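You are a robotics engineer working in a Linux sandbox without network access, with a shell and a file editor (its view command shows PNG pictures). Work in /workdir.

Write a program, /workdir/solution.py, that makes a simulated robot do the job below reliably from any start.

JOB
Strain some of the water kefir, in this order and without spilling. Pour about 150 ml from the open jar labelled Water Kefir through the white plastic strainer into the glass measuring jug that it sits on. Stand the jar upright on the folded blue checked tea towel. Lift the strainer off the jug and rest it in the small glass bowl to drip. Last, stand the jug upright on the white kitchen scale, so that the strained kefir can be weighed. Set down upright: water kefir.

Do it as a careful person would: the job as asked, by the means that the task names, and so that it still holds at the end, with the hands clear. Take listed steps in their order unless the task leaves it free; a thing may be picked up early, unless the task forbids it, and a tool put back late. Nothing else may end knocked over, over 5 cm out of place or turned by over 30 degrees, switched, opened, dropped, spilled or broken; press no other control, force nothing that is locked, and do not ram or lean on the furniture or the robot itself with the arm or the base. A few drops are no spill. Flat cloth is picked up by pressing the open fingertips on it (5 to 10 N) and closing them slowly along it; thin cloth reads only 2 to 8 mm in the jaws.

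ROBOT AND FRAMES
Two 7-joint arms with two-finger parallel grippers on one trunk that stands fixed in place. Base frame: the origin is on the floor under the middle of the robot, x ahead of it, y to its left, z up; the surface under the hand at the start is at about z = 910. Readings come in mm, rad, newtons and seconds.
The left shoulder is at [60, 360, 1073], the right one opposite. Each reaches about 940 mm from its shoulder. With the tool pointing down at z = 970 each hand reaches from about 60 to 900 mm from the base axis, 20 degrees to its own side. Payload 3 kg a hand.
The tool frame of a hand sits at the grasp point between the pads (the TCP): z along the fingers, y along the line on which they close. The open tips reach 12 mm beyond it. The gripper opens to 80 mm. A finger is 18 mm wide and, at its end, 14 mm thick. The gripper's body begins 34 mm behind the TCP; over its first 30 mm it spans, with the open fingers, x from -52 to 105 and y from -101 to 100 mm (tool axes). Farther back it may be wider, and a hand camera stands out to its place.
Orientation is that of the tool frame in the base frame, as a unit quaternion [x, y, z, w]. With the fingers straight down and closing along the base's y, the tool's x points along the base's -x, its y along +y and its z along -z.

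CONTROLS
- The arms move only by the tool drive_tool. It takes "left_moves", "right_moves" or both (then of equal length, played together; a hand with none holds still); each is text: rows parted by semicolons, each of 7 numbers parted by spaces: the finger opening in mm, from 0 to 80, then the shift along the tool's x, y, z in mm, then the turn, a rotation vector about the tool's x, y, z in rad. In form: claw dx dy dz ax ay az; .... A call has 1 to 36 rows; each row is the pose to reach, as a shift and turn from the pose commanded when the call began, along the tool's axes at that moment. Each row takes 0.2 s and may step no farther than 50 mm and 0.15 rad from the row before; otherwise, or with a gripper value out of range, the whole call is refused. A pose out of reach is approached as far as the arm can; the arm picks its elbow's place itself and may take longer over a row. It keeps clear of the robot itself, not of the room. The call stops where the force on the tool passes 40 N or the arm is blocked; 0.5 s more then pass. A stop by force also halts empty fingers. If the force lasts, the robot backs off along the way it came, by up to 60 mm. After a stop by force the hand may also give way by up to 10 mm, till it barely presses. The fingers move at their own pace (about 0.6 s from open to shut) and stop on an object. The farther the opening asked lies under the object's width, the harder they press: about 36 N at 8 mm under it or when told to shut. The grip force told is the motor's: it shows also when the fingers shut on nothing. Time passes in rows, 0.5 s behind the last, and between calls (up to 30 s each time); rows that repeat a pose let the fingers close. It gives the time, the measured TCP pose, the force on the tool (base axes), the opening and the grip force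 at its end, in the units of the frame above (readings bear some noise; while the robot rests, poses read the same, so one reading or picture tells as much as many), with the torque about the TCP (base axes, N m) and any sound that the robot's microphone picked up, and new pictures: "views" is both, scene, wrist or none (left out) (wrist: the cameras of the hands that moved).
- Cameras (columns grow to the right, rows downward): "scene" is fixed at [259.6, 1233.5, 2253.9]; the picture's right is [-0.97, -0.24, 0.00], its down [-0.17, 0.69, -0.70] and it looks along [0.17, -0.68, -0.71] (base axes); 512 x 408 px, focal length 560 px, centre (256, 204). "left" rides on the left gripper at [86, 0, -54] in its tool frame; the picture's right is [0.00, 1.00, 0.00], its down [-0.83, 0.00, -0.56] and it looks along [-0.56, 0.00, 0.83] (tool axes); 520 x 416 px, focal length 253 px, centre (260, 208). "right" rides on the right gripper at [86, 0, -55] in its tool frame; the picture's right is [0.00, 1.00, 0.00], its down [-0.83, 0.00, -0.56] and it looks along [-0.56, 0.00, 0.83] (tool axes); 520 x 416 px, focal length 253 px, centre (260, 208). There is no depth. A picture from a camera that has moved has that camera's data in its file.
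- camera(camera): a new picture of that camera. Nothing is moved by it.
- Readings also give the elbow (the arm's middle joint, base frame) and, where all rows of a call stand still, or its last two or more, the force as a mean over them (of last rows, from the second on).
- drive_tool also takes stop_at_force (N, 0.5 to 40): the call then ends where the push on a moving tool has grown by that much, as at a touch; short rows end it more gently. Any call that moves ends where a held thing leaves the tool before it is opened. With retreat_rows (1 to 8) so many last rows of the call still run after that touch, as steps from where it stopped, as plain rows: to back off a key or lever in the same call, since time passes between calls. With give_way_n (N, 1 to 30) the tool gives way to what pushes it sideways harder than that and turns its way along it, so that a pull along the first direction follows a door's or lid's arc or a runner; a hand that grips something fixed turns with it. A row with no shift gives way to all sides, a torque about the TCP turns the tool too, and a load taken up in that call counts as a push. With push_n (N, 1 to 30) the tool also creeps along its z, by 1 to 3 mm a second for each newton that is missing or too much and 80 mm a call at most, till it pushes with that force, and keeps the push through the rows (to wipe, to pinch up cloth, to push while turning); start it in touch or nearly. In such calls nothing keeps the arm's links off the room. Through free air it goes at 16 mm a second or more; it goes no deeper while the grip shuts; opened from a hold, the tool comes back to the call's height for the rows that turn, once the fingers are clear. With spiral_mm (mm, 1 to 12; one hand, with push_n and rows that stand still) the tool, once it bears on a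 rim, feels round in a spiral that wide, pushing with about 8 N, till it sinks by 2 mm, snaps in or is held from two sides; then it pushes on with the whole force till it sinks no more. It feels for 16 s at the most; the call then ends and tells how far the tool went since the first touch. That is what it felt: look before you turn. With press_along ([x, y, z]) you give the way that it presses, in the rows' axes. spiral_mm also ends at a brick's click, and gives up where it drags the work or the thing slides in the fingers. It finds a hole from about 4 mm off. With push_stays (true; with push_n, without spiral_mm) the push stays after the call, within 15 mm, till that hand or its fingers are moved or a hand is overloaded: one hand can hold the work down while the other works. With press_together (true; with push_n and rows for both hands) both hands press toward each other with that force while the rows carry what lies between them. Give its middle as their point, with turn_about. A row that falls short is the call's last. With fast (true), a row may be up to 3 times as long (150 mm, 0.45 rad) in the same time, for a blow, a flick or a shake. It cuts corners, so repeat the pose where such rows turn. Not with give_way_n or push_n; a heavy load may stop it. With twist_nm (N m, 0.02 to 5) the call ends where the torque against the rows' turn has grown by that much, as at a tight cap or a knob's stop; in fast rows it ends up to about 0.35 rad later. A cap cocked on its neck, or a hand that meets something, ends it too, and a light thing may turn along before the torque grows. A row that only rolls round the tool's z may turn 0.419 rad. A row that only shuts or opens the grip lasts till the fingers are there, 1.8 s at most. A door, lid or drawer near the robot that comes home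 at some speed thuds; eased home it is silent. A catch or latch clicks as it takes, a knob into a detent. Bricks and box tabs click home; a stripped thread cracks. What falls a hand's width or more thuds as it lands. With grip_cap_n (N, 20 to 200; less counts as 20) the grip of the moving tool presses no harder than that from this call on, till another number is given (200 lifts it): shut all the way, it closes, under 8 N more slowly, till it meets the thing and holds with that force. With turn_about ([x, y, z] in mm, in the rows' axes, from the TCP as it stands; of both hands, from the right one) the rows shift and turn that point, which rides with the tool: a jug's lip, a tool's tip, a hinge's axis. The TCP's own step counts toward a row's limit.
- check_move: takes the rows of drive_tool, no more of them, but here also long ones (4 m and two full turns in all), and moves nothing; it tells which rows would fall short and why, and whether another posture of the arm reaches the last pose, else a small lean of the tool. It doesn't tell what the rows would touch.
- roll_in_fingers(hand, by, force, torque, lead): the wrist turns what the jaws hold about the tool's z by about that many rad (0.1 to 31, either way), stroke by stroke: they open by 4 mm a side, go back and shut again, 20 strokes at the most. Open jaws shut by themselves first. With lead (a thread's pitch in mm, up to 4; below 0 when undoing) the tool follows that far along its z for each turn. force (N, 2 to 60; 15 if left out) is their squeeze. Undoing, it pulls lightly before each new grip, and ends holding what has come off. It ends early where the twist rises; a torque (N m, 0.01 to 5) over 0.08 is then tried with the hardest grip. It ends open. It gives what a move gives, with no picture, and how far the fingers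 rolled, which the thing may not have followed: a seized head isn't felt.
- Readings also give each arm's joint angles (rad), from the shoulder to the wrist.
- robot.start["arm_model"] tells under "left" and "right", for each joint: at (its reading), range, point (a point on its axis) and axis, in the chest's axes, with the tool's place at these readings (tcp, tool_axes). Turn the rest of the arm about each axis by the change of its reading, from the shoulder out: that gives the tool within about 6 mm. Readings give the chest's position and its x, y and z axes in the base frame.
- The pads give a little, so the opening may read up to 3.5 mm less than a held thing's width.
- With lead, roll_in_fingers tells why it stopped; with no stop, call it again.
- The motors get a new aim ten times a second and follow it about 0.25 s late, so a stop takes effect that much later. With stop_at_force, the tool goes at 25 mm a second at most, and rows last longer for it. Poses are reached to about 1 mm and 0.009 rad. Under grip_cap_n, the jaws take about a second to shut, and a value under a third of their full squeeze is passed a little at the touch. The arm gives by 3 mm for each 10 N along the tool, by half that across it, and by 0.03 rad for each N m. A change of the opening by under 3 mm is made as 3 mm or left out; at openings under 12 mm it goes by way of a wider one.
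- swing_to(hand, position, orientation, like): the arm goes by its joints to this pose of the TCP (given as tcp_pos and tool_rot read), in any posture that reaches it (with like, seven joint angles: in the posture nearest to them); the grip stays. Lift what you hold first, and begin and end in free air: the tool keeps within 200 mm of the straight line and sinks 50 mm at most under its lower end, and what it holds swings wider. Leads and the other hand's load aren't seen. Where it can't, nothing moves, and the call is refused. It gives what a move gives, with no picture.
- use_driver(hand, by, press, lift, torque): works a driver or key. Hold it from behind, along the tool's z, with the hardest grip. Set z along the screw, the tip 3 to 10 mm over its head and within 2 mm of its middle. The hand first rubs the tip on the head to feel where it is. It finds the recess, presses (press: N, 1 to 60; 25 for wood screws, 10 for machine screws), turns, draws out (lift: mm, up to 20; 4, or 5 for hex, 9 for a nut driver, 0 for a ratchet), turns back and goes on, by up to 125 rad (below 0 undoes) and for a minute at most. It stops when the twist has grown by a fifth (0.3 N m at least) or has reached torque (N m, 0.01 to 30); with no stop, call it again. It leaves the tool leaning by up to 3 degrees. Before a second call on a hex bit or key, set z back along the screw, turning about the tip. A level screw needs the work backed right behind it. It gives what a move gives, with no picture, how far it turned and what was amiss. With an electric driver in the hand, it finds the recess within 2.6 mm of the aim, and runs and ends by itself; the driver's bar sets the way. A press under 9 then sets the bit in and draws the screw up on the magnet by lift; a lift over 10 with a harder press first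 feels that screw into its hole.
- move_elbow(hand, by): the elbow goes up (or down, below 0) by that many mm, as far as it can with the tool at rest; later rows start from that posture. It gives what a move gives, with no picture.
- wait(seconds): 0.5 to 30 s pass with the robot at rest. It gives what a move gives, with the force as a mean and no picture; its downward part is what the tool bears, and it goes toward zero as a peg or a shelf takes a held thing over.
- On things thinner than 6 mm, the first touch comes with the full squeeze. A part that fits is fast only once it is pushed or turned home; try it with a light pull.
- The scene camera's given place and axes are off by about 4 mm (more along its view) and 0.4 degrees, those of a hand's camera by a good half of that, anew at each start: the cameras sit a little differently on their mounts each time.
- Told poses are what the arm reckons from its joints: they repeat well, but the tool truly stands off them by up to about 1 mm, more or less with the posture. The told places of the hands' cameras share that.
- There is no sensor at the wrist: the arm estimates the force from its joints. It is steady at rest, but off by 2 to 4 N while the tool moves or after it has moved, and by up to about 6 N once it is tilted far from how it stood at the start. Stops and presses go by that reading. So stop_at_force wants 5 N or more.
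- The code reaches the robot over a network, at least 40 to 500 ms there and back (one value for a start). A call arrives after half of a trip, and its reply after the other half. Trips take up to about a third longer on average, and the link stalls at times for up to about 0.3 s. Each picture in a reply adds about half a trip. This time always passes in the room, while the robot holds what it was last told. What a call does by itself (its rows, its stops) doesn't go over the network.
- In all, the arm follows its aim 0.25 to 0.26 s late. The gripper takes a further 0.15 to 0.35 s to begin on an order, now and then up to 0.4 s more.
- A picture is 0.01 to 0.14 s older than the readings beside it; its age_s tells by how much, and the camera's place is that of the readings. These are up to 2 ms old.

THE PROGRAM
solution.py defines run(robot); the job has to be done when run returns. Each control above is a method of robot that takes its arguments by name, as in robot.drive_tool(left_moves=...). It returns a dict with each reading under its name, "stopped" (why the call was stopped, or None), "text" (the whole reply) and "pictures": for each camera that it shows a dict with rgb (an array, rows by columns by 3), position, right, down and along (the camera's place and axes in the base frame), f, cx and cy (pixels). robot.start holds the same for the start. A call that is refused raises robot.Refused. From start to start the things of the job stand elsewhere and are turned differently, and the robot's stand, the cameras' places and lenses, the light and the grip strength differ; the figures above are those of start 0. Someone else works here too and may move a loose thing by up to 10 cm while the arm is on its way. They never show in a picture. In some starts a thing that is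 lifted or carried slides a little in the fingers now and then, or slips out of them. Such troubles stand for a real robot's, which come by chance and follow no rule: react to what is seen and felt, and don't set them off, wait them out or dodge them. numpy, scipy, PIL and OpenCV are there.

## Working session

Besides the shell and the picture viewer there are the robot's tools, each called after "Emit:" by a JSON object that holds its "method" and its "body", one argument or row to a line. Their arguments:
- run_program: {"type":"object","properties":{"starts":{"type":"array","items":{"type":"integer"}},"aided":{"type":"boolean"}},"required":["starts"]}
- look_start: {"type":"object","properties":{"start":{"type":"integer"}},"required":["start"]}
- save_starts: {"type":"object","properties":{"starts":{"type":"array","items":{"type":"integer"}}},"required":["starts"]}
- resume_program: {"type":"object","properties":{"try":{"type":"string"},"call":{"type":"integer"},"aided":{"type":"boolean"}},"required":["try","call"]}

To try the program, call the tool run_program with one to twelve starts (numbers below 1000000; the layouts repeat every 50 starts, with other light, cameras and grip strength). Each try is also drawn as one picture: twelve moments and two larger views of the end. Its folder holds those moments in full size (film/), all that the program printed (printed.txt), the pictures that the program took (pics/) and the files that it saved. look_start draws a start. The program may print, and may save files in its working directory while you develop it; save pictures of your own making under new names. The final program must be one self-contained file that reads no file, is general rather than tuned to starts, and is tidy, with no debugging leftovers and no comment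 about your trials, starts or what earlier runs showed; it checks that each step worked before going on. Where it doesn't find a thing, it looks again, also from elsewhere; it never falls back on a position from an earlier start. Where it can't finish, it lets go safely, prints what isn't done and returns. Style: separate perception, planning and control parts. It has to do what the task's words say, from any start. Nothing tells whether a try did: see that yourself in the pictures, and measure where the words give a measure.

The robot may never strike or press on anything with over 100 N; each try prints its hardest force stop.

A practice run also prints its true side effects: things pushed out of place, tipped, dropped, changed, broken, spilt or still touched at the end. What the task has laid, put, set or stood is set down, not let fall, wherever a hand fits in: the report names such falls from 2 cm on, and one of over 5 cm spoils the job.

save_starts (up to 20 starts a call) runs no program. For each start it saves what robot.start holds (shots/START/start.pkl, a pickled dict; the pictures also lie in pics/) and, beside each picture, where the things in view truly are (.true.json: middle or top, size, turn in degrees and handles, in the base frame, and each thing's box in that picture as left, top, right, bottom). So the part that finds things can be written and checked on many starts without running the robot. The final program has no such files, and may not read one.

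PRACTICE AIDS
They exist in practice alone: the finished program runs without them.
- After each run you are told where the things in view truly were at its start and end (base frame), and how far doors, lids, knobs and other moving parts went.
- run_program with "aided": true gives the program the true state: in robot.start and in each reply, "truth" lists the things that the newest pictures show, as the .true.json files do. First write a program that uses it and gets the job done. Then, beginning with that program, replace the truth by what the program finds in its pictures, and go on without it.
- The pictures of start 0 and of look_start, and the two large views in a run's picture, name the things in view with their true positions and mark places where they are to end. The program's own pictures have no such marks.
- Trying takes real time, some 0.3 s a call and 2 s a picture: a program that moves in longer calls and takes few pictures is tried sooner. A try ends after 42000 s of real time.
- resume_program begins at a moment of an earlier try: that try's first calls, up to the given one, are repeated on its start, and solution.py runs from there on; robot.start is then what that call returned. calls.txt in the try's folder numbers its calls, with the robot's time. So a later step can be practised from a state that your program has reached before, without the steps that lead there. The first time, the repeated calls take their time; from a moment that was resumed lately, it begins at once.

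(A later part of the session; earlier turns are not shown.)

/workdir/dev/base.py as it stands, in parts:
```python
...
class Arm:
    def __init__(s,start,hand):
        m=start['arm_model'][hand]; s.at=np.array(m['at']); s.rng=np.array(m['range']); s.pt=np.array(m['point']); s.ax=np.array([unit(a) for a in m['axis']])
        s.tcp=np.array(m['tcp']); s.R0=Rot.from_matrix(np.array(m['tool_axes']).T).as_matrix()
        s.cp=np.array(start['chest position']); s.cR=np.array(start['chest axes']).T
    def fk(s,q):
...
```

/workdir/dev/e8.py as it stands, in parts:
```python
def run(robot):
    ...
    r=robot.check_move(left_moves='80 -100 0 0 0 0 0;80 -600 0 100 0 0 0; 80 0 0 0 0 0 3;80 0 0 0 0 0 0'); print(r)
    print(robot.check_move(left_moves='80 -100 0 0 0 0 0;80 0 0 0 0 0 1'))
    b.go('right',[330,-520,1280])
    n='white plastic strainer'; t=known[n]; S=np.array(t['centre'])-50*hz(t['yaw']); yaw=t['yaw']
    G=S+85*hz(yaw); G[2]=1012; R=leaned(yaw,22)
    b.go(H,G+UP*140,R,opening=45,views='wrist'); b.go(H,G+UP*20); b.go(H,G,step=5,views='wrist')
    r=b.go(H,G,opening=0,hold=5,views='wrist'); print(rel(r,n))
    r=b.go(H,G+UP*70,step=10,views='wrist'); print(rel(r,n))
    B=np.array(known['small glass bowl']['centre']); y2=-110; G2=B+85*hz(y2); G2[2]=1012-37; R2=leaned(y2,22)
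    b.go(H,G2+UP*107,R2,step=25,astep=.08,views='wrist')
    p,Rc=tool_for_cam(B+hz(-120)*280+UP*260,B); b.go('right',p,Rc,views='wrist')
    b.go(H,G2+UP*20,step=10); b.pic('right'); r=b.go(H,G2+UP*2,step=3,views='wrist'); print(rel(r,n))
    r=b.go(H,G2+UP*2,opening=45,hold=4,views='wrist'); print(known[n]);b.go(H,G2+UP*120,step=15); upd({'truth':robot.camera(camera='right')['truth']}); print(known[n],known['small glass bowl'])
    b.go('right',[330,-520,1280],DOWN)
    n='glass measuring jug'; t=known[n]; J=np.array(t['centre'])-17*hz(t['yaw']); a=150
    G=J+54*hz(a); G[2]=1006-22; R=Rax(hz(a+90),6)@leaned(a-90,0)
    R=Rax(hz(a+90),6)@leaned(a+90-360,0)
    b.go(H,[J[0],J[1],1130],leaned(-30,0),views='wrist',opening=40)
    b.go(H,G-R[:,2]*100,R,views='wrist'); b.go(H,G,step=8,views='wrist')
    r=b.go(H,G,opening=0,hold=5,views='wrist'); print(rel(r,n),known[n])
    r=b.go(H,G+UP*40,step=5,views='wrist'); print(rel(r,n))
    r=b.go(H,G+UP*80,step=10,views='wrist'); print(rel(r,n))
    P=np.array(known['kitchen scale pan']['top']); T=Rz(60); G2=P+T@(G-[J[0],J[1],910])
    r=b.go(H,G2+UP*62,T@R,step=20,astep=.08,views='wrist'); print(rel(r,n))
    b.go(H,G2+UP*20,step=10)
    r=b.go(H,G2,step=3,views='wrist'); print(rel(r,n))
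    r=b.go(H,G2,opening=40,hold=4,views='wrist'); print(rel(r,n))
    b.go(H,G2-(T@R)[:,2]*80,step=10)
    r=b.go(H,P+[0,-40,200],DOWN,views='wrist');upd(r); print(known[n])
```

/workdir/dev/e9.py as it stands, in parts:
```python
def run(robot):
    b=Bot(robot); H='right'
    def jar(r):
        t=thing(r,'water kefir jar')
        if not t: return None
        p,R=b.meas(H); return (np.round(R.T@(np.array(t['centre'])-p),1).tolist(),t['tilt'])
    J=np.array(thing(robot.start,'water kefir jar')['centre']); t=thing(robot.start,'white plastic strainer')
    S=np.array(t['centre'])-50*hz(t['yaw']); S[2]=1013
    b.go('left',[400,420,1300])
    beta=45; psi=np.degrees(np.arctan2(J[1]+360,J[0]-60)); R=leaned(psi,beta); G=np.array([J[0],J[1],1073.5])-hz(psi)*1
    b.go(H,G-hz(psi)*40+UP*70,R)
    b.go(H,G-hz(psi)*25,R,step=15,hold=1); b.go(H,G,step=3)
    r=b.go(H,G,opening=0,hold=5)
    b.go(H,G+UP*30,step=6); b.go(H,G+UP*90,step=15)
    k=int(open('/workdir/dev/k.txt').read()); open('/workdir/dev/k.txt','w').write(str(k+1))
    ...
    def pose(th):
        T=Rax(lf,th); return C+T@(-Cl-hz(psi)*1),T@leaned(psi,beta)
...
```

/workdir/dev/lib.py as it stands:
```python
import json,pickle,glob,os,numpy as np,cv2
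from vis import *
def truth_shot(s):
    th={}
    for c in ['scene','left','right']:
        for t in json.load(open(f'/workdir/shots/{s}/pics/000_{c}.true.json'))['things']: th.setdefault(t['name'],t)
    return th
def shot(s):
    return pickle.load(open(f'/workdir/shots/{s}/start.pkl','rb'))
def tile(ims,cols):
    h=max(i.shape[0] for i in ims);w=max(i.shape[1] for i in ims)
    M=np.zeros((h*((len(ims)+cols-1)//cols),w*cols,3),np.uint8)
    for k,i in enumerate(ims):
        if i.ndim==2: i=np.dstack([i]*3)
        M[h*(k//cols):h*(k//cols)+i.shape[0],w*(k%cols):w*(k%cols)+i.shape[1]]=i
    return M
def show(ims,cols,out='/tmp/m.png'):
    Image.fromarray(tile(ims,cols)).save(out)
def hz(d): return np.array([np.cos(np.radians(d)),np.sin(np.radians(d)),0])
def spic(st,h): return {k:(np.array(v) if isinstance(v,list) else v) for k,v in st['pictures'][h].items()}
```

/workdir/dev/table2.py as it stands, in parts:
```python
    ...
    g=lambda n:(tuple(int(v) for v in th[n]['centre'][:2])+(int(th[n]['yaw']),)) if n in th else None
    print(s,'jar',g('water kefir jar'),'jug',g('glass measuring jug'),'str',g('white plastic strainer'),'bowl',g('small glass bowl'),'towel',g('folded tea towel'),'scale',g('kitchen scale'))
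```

View /tmp/m2.png

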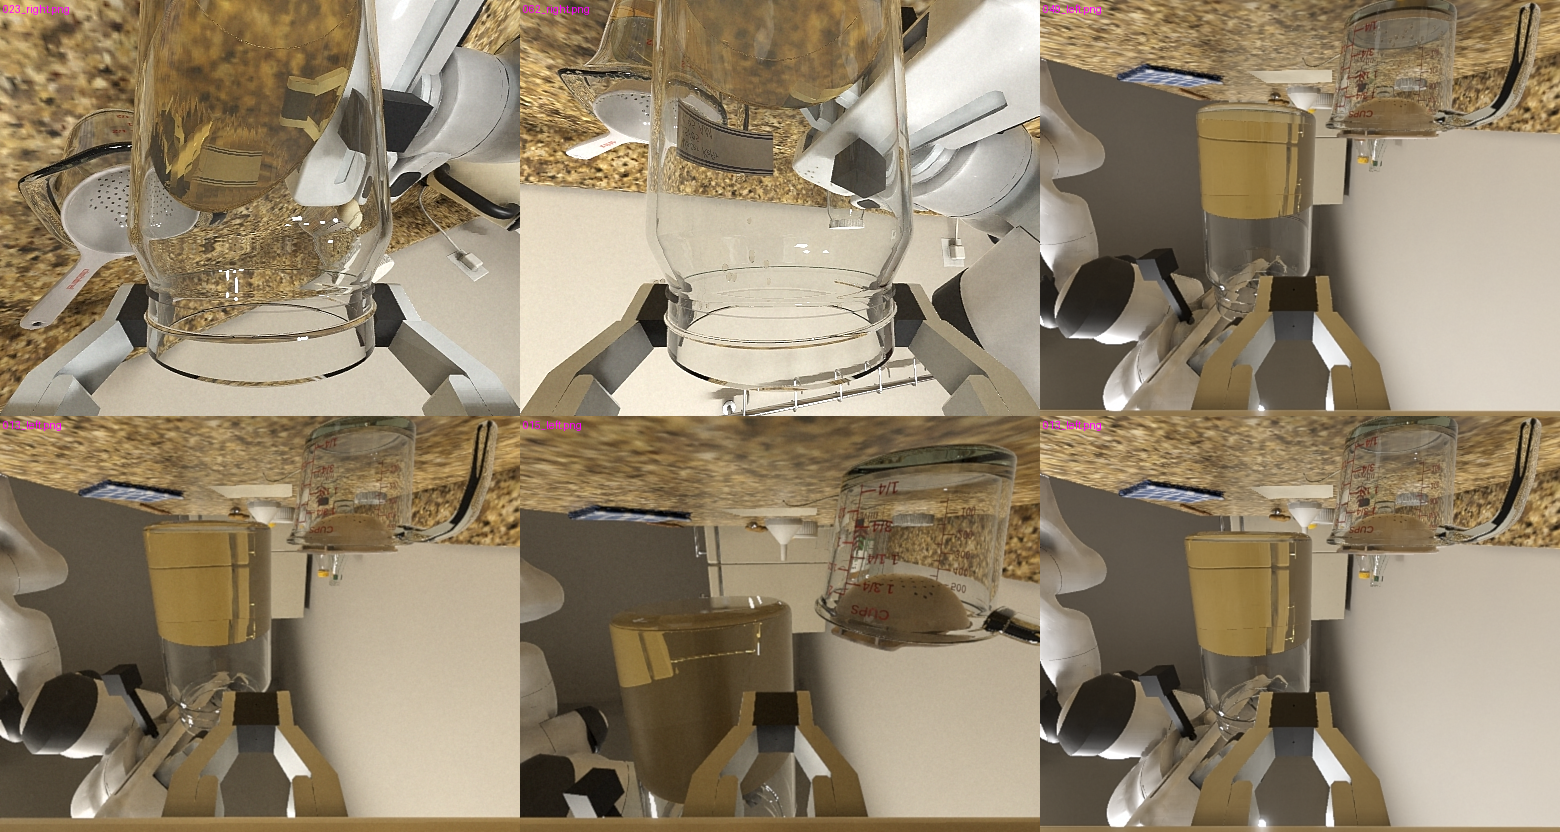

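```bash
cd /workdir/dev; mkdir -p src; cat > src/a_common.py <<'E'
"""Strain about 150 ml of water kefir and put the jar, the strainer and the jug in their places.

The jar is wider than the jaws, so the right hand takes it by the neck. To pour, it tips the jar
over the closed fingertips of the left hand, whose camera reads the level in the jug meanwhile.
Lengths are in mm and angles in degrees; a pose is a position and a rotation matrix (base frame).
"""
from collections import namedtuple

import cv2
import numpy as np
from scipy.optimize import minimize
from scipy.spatial.transform import Rotation

# ======================================================================================
# The things of the job, and geometry
# ======================================================================================

COUNTER = 910.0
WORK_AREA = (170.0, 920.0, -620.0, 620.0)          # x from, x to, y from, y to
TARGET_ML = 150.0

JAR_RADIUS, JAR_HEIGHT, JAR_NECK_RADIUS = 47.0, 168.0, 39.3
JUG_RADIUS, JUG_HEIGHT, JUG_HANDLE_REACH = 61.0, 96.0, 108.0
BOWL_RADIUS, BOWL_HEIGHT = 54.0, 59.0
STRAINER_RADIUS, STRAINER_TAB_REACH, STRAINER_REACH = 50.0, 64.0, 167.0
STRAINER_ABOVE_RIM = 7.0                           # its top, over the rim that it rests on
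TOWEL_SIDE, TOWEL_HEIGHT = 161.0, 17.0
SCALE_LENGTH, SCALE_WIDTH, SCALE_HEIGHT = 220.0, 170.0, 18.0
PAN_OFFSET = 18.0                                  # from the scale's middle, away from the display

UP = np.array([0.0, 0.0, 1.0])
FINGERS_DOWN = np.diag([-1.0, 1.0, -1.0])

Pose = namedtuple("Pose", "pos rot")
Found = namedtuple("Found", "pos yaw score")       # pos is the middle of the thing's top


def heading(azimuth):
    """The level unit vector of this azimuth."""
    angle = np.radians(azimuth)
    return np.array([np.cos(angle), np.sin(angle), 0.0])


def azimuth_of(vector):
    return float(np.degrees(np.arctan2(vector[1], vector[0])))


def angle_between(first, second):
    return abs((first - second + 180.0) % 360.0 - 180.0)


def distance(first, second):
    """Distance as seen from above."""
    return float(np.hypot(first[0] - second[0], first[1] - second[1]))


def at_height(point, z):
    return np.array([point[0], point[1], z], float)


def turn(axis, angle):
    return Rotation.from_rotvec(np.asarray(axis, float) * np.radians(angle)).as_matrix()


def leaned(azimuth, lean):
    """Fingers pointing towards azimuth, `lean` off straight down, with the camera behind them."""
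    return turn(UP, azimuth) @ turn([0, 1, 0], -lean) @ FINGERS_DOWN


def shifted(pose, shift):
    return Pose(pose.pos + shift, pose.rot)


def backed_off(pose, length):
    return shifted(pose, -length * pose.rot[:, 2])

E
cat > src/b_perception.py <<'E'

# ======================================================================================
# Perception
# ======================================================================================

FINGERTIP_DROP = 0.27        # in a hand's picture the fingers begin this far below the middle, over f


def ramp(value, low, high):
    return np.clip((value - low) / (high - low), 0.0, 1.0)


def blur(image, sigma):
    return cv2.GaussianBlur(image, (0, 0), sigma)


class View:
    """A hand camera's picture, with its colours judged against those of the counter."""

    def __init__(self, picture):
        self.position = np.array(picture["position"], float)
        self.axes = np.array([picture[name] for name in ("right", "down", "along")], float)
        self.focal = picture["f"]
        self.centre = np.array([picture["cx"], picture["cy"]], float) - 0.5
        self.free_rows = int(self.centre[1] + FINGERTIP_DROP * self.focal)
        rgb = np.asarray(picture["rgb"], np.float32)[..., :3]
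        self.light = np.log(rgb.mean(axis=2) + 8)
        red, green, blue = np.moveaxis(np.log(blur(rgb, 0.7) + 8), 2, 0)
        self.amber = red - (green + blue) / 2
        self.green = green - (red + blue) / 2
        cool = (blue - red)[:self.free_rows]
        counter = cool <= np.percentile(cool, 60)
        cool = blue - red - np.percentile(cool, 30)
        bright = blue - np.median(blue[:self.free_rows][counter])
        self.blue = ramp(cool, 0.95, 1.15)
        self.pale = ramp(cool, 0.30, 0.50)
        self.white = self.pale * ramp(bright, 0.2, 0.5) * (1 - self.blue)

    def pixels(self, points):
        local = (np.asarray(points, np.float32) - self.position) @ self.axes.T
        depth = np.maximum(local[..., 2:], 1.0)
        return (self.centre + self.focal * local[..., :2] / depth).astype(np.float32)

    def sample(self, image, points, rows=None):
        """The image's values at a 2D array of 3D points, and where these are in sight."""
        column, row = np.moveaxis(self.pixels(points), -1, 0)
        seen = (column >= 0) & (column <= image.shape[1] - 1) & (row >= 0)
        seen &= row <= (rows or self.free_rows) - 1
        values = cv2.remap(image, column, row, cv2.INTER_LINEAR, borderMode=cv2.BORDER_REPLICATE)
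        return values, seen


class Plan:
    """A level grid of points at one height, onto which pictures are rectified."""

    def __init__(self, area, z, cell, margin=0.0):
        self.cell = cell
        x = np.arange(area[0] - margin, area[1] + margin, cell)
        y = np.arange(area[2] - margin, area[3] + margin, cell)
        self.points = np.stack(np.broadcast_arrays(x[None, :], y[:, None], z), -1).astype(np.float32)

    def best(self, scores):
        """The point with the highest score, where `scores` leaves out an even border."""
        border = (np.array(self.points.shape[:2]) - scores.shape) // 2
        index = np.unravel_index(np.argmax(scores), scores.shape)
        return self.points[tuple(border + index)].astype(float), float(scores[index])


def area_around(point, reach):
    return point[0] - reach, point[0] + reach, point[1] - reach, point[1] + reach


def polish(score, start, steps):
    """Climb to the nearest peak of score(parameters)."""
    start = np.asarray(start, float)
    simplex = np.vstack([start, start + np.diag(steps)])
    result = minimize(lambda guess: -score(guess), start, method="Nelder-Mead",
                      options=dict(initial_simplex=simplex, xatol=0.05, fatol=1e-4, maxfev=250))
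    return result.x, -result.fun


# ---- Glass: from above, a rim shows as a dark ring ------------------------------------

Ring = namedtuple("Ring", "radius half_width height")
JAR_RIM = Ring(38.3, 2.5, JAR_HEIGHT)
BOWL_RIM = Ring(52.0, 5.0, BOWL_HEIGHT)
JUG_RIM = Ring(58.5, 5.0, JUG_HEIGHT)
SPOKES = np.array([heading(a) for a in np.arange(0, 360, 5.0)])


def darkness(inside, on, outside):
    """How clearly `on` is darker than both of its sides, from -0.5 to 1."""
    return np.clip((np.minimum(inside, outside) - on) / 0.25, -0.5, 1.0)


def ring_scores(views, ring, plan):
    reach = int((ring.radius + ring.half_width) / plan.cell) + 2
    shape = np.array(plan.points.shape[:2]) - 2 * reach

    def window(image, offset):
        column, row = reach + np.round(offset[:2] / plan.cell).astype(int)
        return image[row:row + shape[0], column:column + shape[1]]

    total, weight = np.zeros(shape, np.float32), np.zeros(shape, np.float32)
    for view in views:
        light, seen = view.sample(view.light, plan.points)
        light = blur(light, 0.2 * ring.half_width / plan.cell + 0.2)
        rays = view.position - plan.points
        steep = (seen * (rays[..., 2] / np.linalg.norm(rays, axis=2)) ** 3).astype(np.float32)
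        for spoke in SPOKES:
            sides = [window(light, spoke * (ring.radius + k * ring.half_width)) for k in (-1, 0, 1)]
            trust = window(steep, spoke * ring.radius)
            total += trust * darkness(*sides)
            weight += trust
    return total / np.maximum(weight, 0.6 * len(SPOKES) * min(len(views), 2))


def find_ring(views, ring, area, stands_on=COUNTER):
    plan = Plan(area, stands_on + ring.height, ring.half_width / 2.5, ring.radius + 10)
    rough, score = plan.best(ring_scores(views, ring, plan))
    radii = ring.radius + ring.half_width * np.array([-1.0, 0.0, 1.0])
    dense = np.array([heading(a) for a in np.arange(0, 360, 2.0)])

    def fit(guess):
        points = at_height(guess, rough[2]) + (radii + guess[2])[:, None, None] * dense
        sampled = [view.sample(view.light, points) for view in views]
        return sum(np.mean(darkness(*(light / 2)) * seen.all(axis=0)) for light, seen in sampled)

    best, _ = polish(fit, [rough[0], rough[1], 0.0], [0.8, 0.8, 0.5])
    return Found(at_height(best, rough[2]), 0.0, score)


# ---- White and blue things: their outline is matched at their own height ---------------

def strainer_depth(along, across):
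    """How far a point lies inside the strainer's outline (handle along +); negative outside."""
    across = np.abs(across)
    cup = STRAINER_RADIUS - np.hypot(along, across)
    tab = np.minimum.reduce([22 - across, along + STRAINER_TAB_REACH, -along])
    half_width = np.interp(along, [45, 60, 85, 160], [22, 13, 10, 13])
    handle = np.minimum.reduce([half_width - across, STRAINER_REACH - along, along])
    return np.maximum.reduce([cup, tab, handle])


def scale_depth(along, across):
    return np.minimum(SCALE_LENGTH / 2 - np.abs(along), SCALE_WIDTH / 2 - np.abs(across))


def towel_depth(along, across):
    return TOWEL_SIDE / 2 - np.maximum(np.abs(along), np.abs(across))


Outline = namedtuple("Outline", "depth reach band yaws colour")
STRAINER = Outline(strainer_depth, STRAINER_REACH, 10.0, np.arange(0, 360, 6.0), "white")
SCALE = Outline(scale_depth, 140.0, 20.0, np.arange(0, 180, 6.0), "white")
TOWEL = Outline(towel_depth, 115.0, 20.0, np.arange(0, 90, 6.0), "pale")


def outline_weights(outline, along, across, filled):
    """Weights that sum to +1 inside the outline and to -1 over a band around it."""
    depth = outline.depth(along, across)
    inside = (depth > 0) & (filled | (depth < outline.band))
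    around = (depth <= 0) & (depth > -outline.band)
    return (inside / inside.sum() - around / around.sum()).astype(np.float32)


def find_outline(views, outline, area, z, cell=3.0):
    size = np.ceil((outline.reach + outline.band) / cell) * cell
    plan = Plan(area, z, cell, size)
    total, count = 0.0, 0.0
    for view in views:
        colour, seen = view.sample(getattr(view, outline.colour), plan.points)
        total, count = total + colour * seen, count + seen
    evidence = ((total - 0.5 * count) / np.maximum(count, 1)).astype(np.float32)

    x, y = np.meshgrid(*[np.arange(-size, size + cell / 2, cell)] * 2)
    matches = []
    for yaw in outline.yaws:
        cos, sin, _ = heading(yaw)
        weights = outline_weights(outline, x * cos + y * sin, y * cos - x * sin, outline is not STRAINER)
        matches.append((*plan.best(cv2.matchTemplate(evidence, weights, cv2.TM_CCORR)), yaw))
    rough, _, yaw = max(matches, key=lambda match: match[1])

    along, across = np.meshgrid(*[np.arange(-size, size, 1.5)] * 2)
    weights = outline_weights(outline, along, across, outline is not STRAINER)
    used = weights != 0
    local = np.stack([along[used], across[used], np.zeros(used.sum())], -1)[None]

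    def fit(guess):
        points = at_height(guess, z) + local @ turn(UP, guess[2]).T
        sampled = [view.sample(getattr(view, outline.colour), points) for view in views]
        total = sum((colour - 0.5) * seen for colour, seen in sampled)
        return float((total / np.maximum(sum(seen * 1.0 for _, seen in sampled), 1))[0] @ weights[used])

    best, score = polish(fit, [rough[0], rough[1], yaw], [2.0, 2.0, 2.0])
    return Found(at_height(best, z), float(best[2]), score)

E
cat > t1.py <<'E'
import sys,time
from lib import *
exec(open('src/a_common.py').read()+open('src/b_perception.py').read())
print({tuple(truth_shot(s)['water kefir jar']['centre'][2:]) for s in range(30)},{tuple(np.round(shot(s)['chest position'],0)) for s in range(30)})
for s in range(0,30,2):
    th=truth_shot(s); st=shot(s); V=[View(st['pictures'][h]) for h in('left','right')]; out=[s]
    t0=time.time()
    def rep(n,f,c,yaw=None):
        vis=sum(bool(v.sample(v.light,np.array([[at_height(c,f.pos[2])]]))[1][0,0]) for v in V)
        out.append('%s v%d e%.1f s%.2f'%(n,vis,distance(f.pos,c),f.score)+('' if yaw is None else ' y%.1f'%angle_between(f.yaw,yaw)))
    rep('jar',find_ring(V,JAR_RIM,WORK_AREA),th['water kefir jar']['centre'])
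    rep('bowl',find_ring(V,BOWL_RIM,WORK_AREA),th['small glass bowl']['centre'])
    t=th['white plastic strainer']; rep('str',find_outline(V,STRAINER,WORK_AREA,1012),np.array(t['centre'])-50*hz(t['yaw']),t['yaw'])
    if 'kitchen scale' in th: rep('scale',find_outline(V,SCALE,WORK_AREA,928),th['kitchen scale']['centre'])
    rep('towel',find_outline(V,TOWEL,WORK_AREA,927),th['folded tea towel']['centre'])
    print(*out,'%.1fs'%(time.time()-t0),sep=' | ')
E
python3 t1.py
```

```text
{(994.0,)} {(np.float64(0.0), np.float64(0.0), np.float64(1073.0))}
0 | jar v2 e1.5 s0.36 | bowl v1 e353.8 s0.26 | str v2 e3.1 s0.67 y1.1 | scale v0 e5.6 s0.36 | towel v0 e251.9 s0.47 | 1.1s
2 | jar v1 e3.2 s0.18 | bowl v1 e8.1 s0.22 | str v0 e457.9 s0.28 y30.8 | scale v1 e4.4 s0.66 | towel v1 e7.0 s0.82 | 1.0s
4 | jar v0 e342.0 s0.30 | bowl v1 e0.7 s0.55 | str v2 e2.7 s0.69 y0.1 | scale v0 e495.2 s0.27 | towel v0 e483.9 s0.27 | 1.0s
6 | jar v1 e299.5 s0.47 | bowl v1 e2.2 s0.55 | str v2 e5.2 s0.67 y0.5 | scale v0 e1.9 s0.42 | towel v0 e431.6 s0.38 | 0.9s
8 | jar v0 e399.6 s0.27 | bowl v1 e2.2 s0.38 | str v2 e4.1 s0.80 y0.3 | scale v1 e2.1 s0.47 | towel v0 e468.2 s0.41 | 1.0s
10 | jar v2 e152.4 s0.11 | bowl v2 e5.3 s0.13 | str v1 e480.5 s0.31 y12.5 | scale v1 e2.8 s0.94 | towel v1 e347.6 s0.65 | 0.9s
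12 | jar v1 e376.7 s0.76 | bowl v2 e1.5 s0.75 | str v2 e4.3 s0.67 y0.3 | scale v1 e6.2 s0.54 | towel v1 e475.0 s0.63 | 1.1s
14 | jar v0 e483.7 s0.17 | bowl v1 e2.4 s0.22 | str v2 e5.9 s0.62 y1.2 | scale v2 e0.7 s0.63 | towel v1 e7.8 s0.72 | 1.0s
16 | jar v1 e459.3 s0.68 | bowl v1 e2.6 s0.74 | str v2 e4.4 s0.71 y0.3 | scale v0 e476.4 s0.25 | towel v0 e288.8 s0.27 | 0.9s
18 | jar v0 e564.2 s0.47 | bowl v1 e0.4 s0.52 | str v2 e5.5 s0.75 y0.3 | scale v1 e1.1 s0.42 | towel v1 e7.2 s0.49 | 1.1s
20 | jar v0 e418.9 s0.68 | bowl v1 e1.4 s0.66 | str v2 e3.9 s0.77 y0.4 | towel v1 e5.6 s0.48 | 0.7s
22 | jar v2 e381.3 s0.32 | bowl v1 e0.7 s0.31 | str v2 e2.8 s0.62 y0.8 | scale v0 e1.5 s0.40 | towel v0 e4.3 s0.40 | 1.0s
24 | jar v0 e369.4 s0.21 | bowl v1 e3.3 s0.27 | str v2 e5.6 s0.73 y1.0 | scale v0 e3.9 s0.27 | towel v0 e271.9 s0.29 | 1.1s
26 | jar v0 e456.6 s0.21 | bowl v1 e4.5 s0.52 | str v2 e7.4 s0.68 y0.4 | towel v0 e272.6 s0.36 | 0.9s
28 | jar v1 e259.4 s0.38 | bowl v2 e3.2 s0.78 | str v2 e4.0 s0.81 y0.3 | scale v0 e625.5 s0.43 | towel v0 e279.1 s0.62 | 1.0s
```

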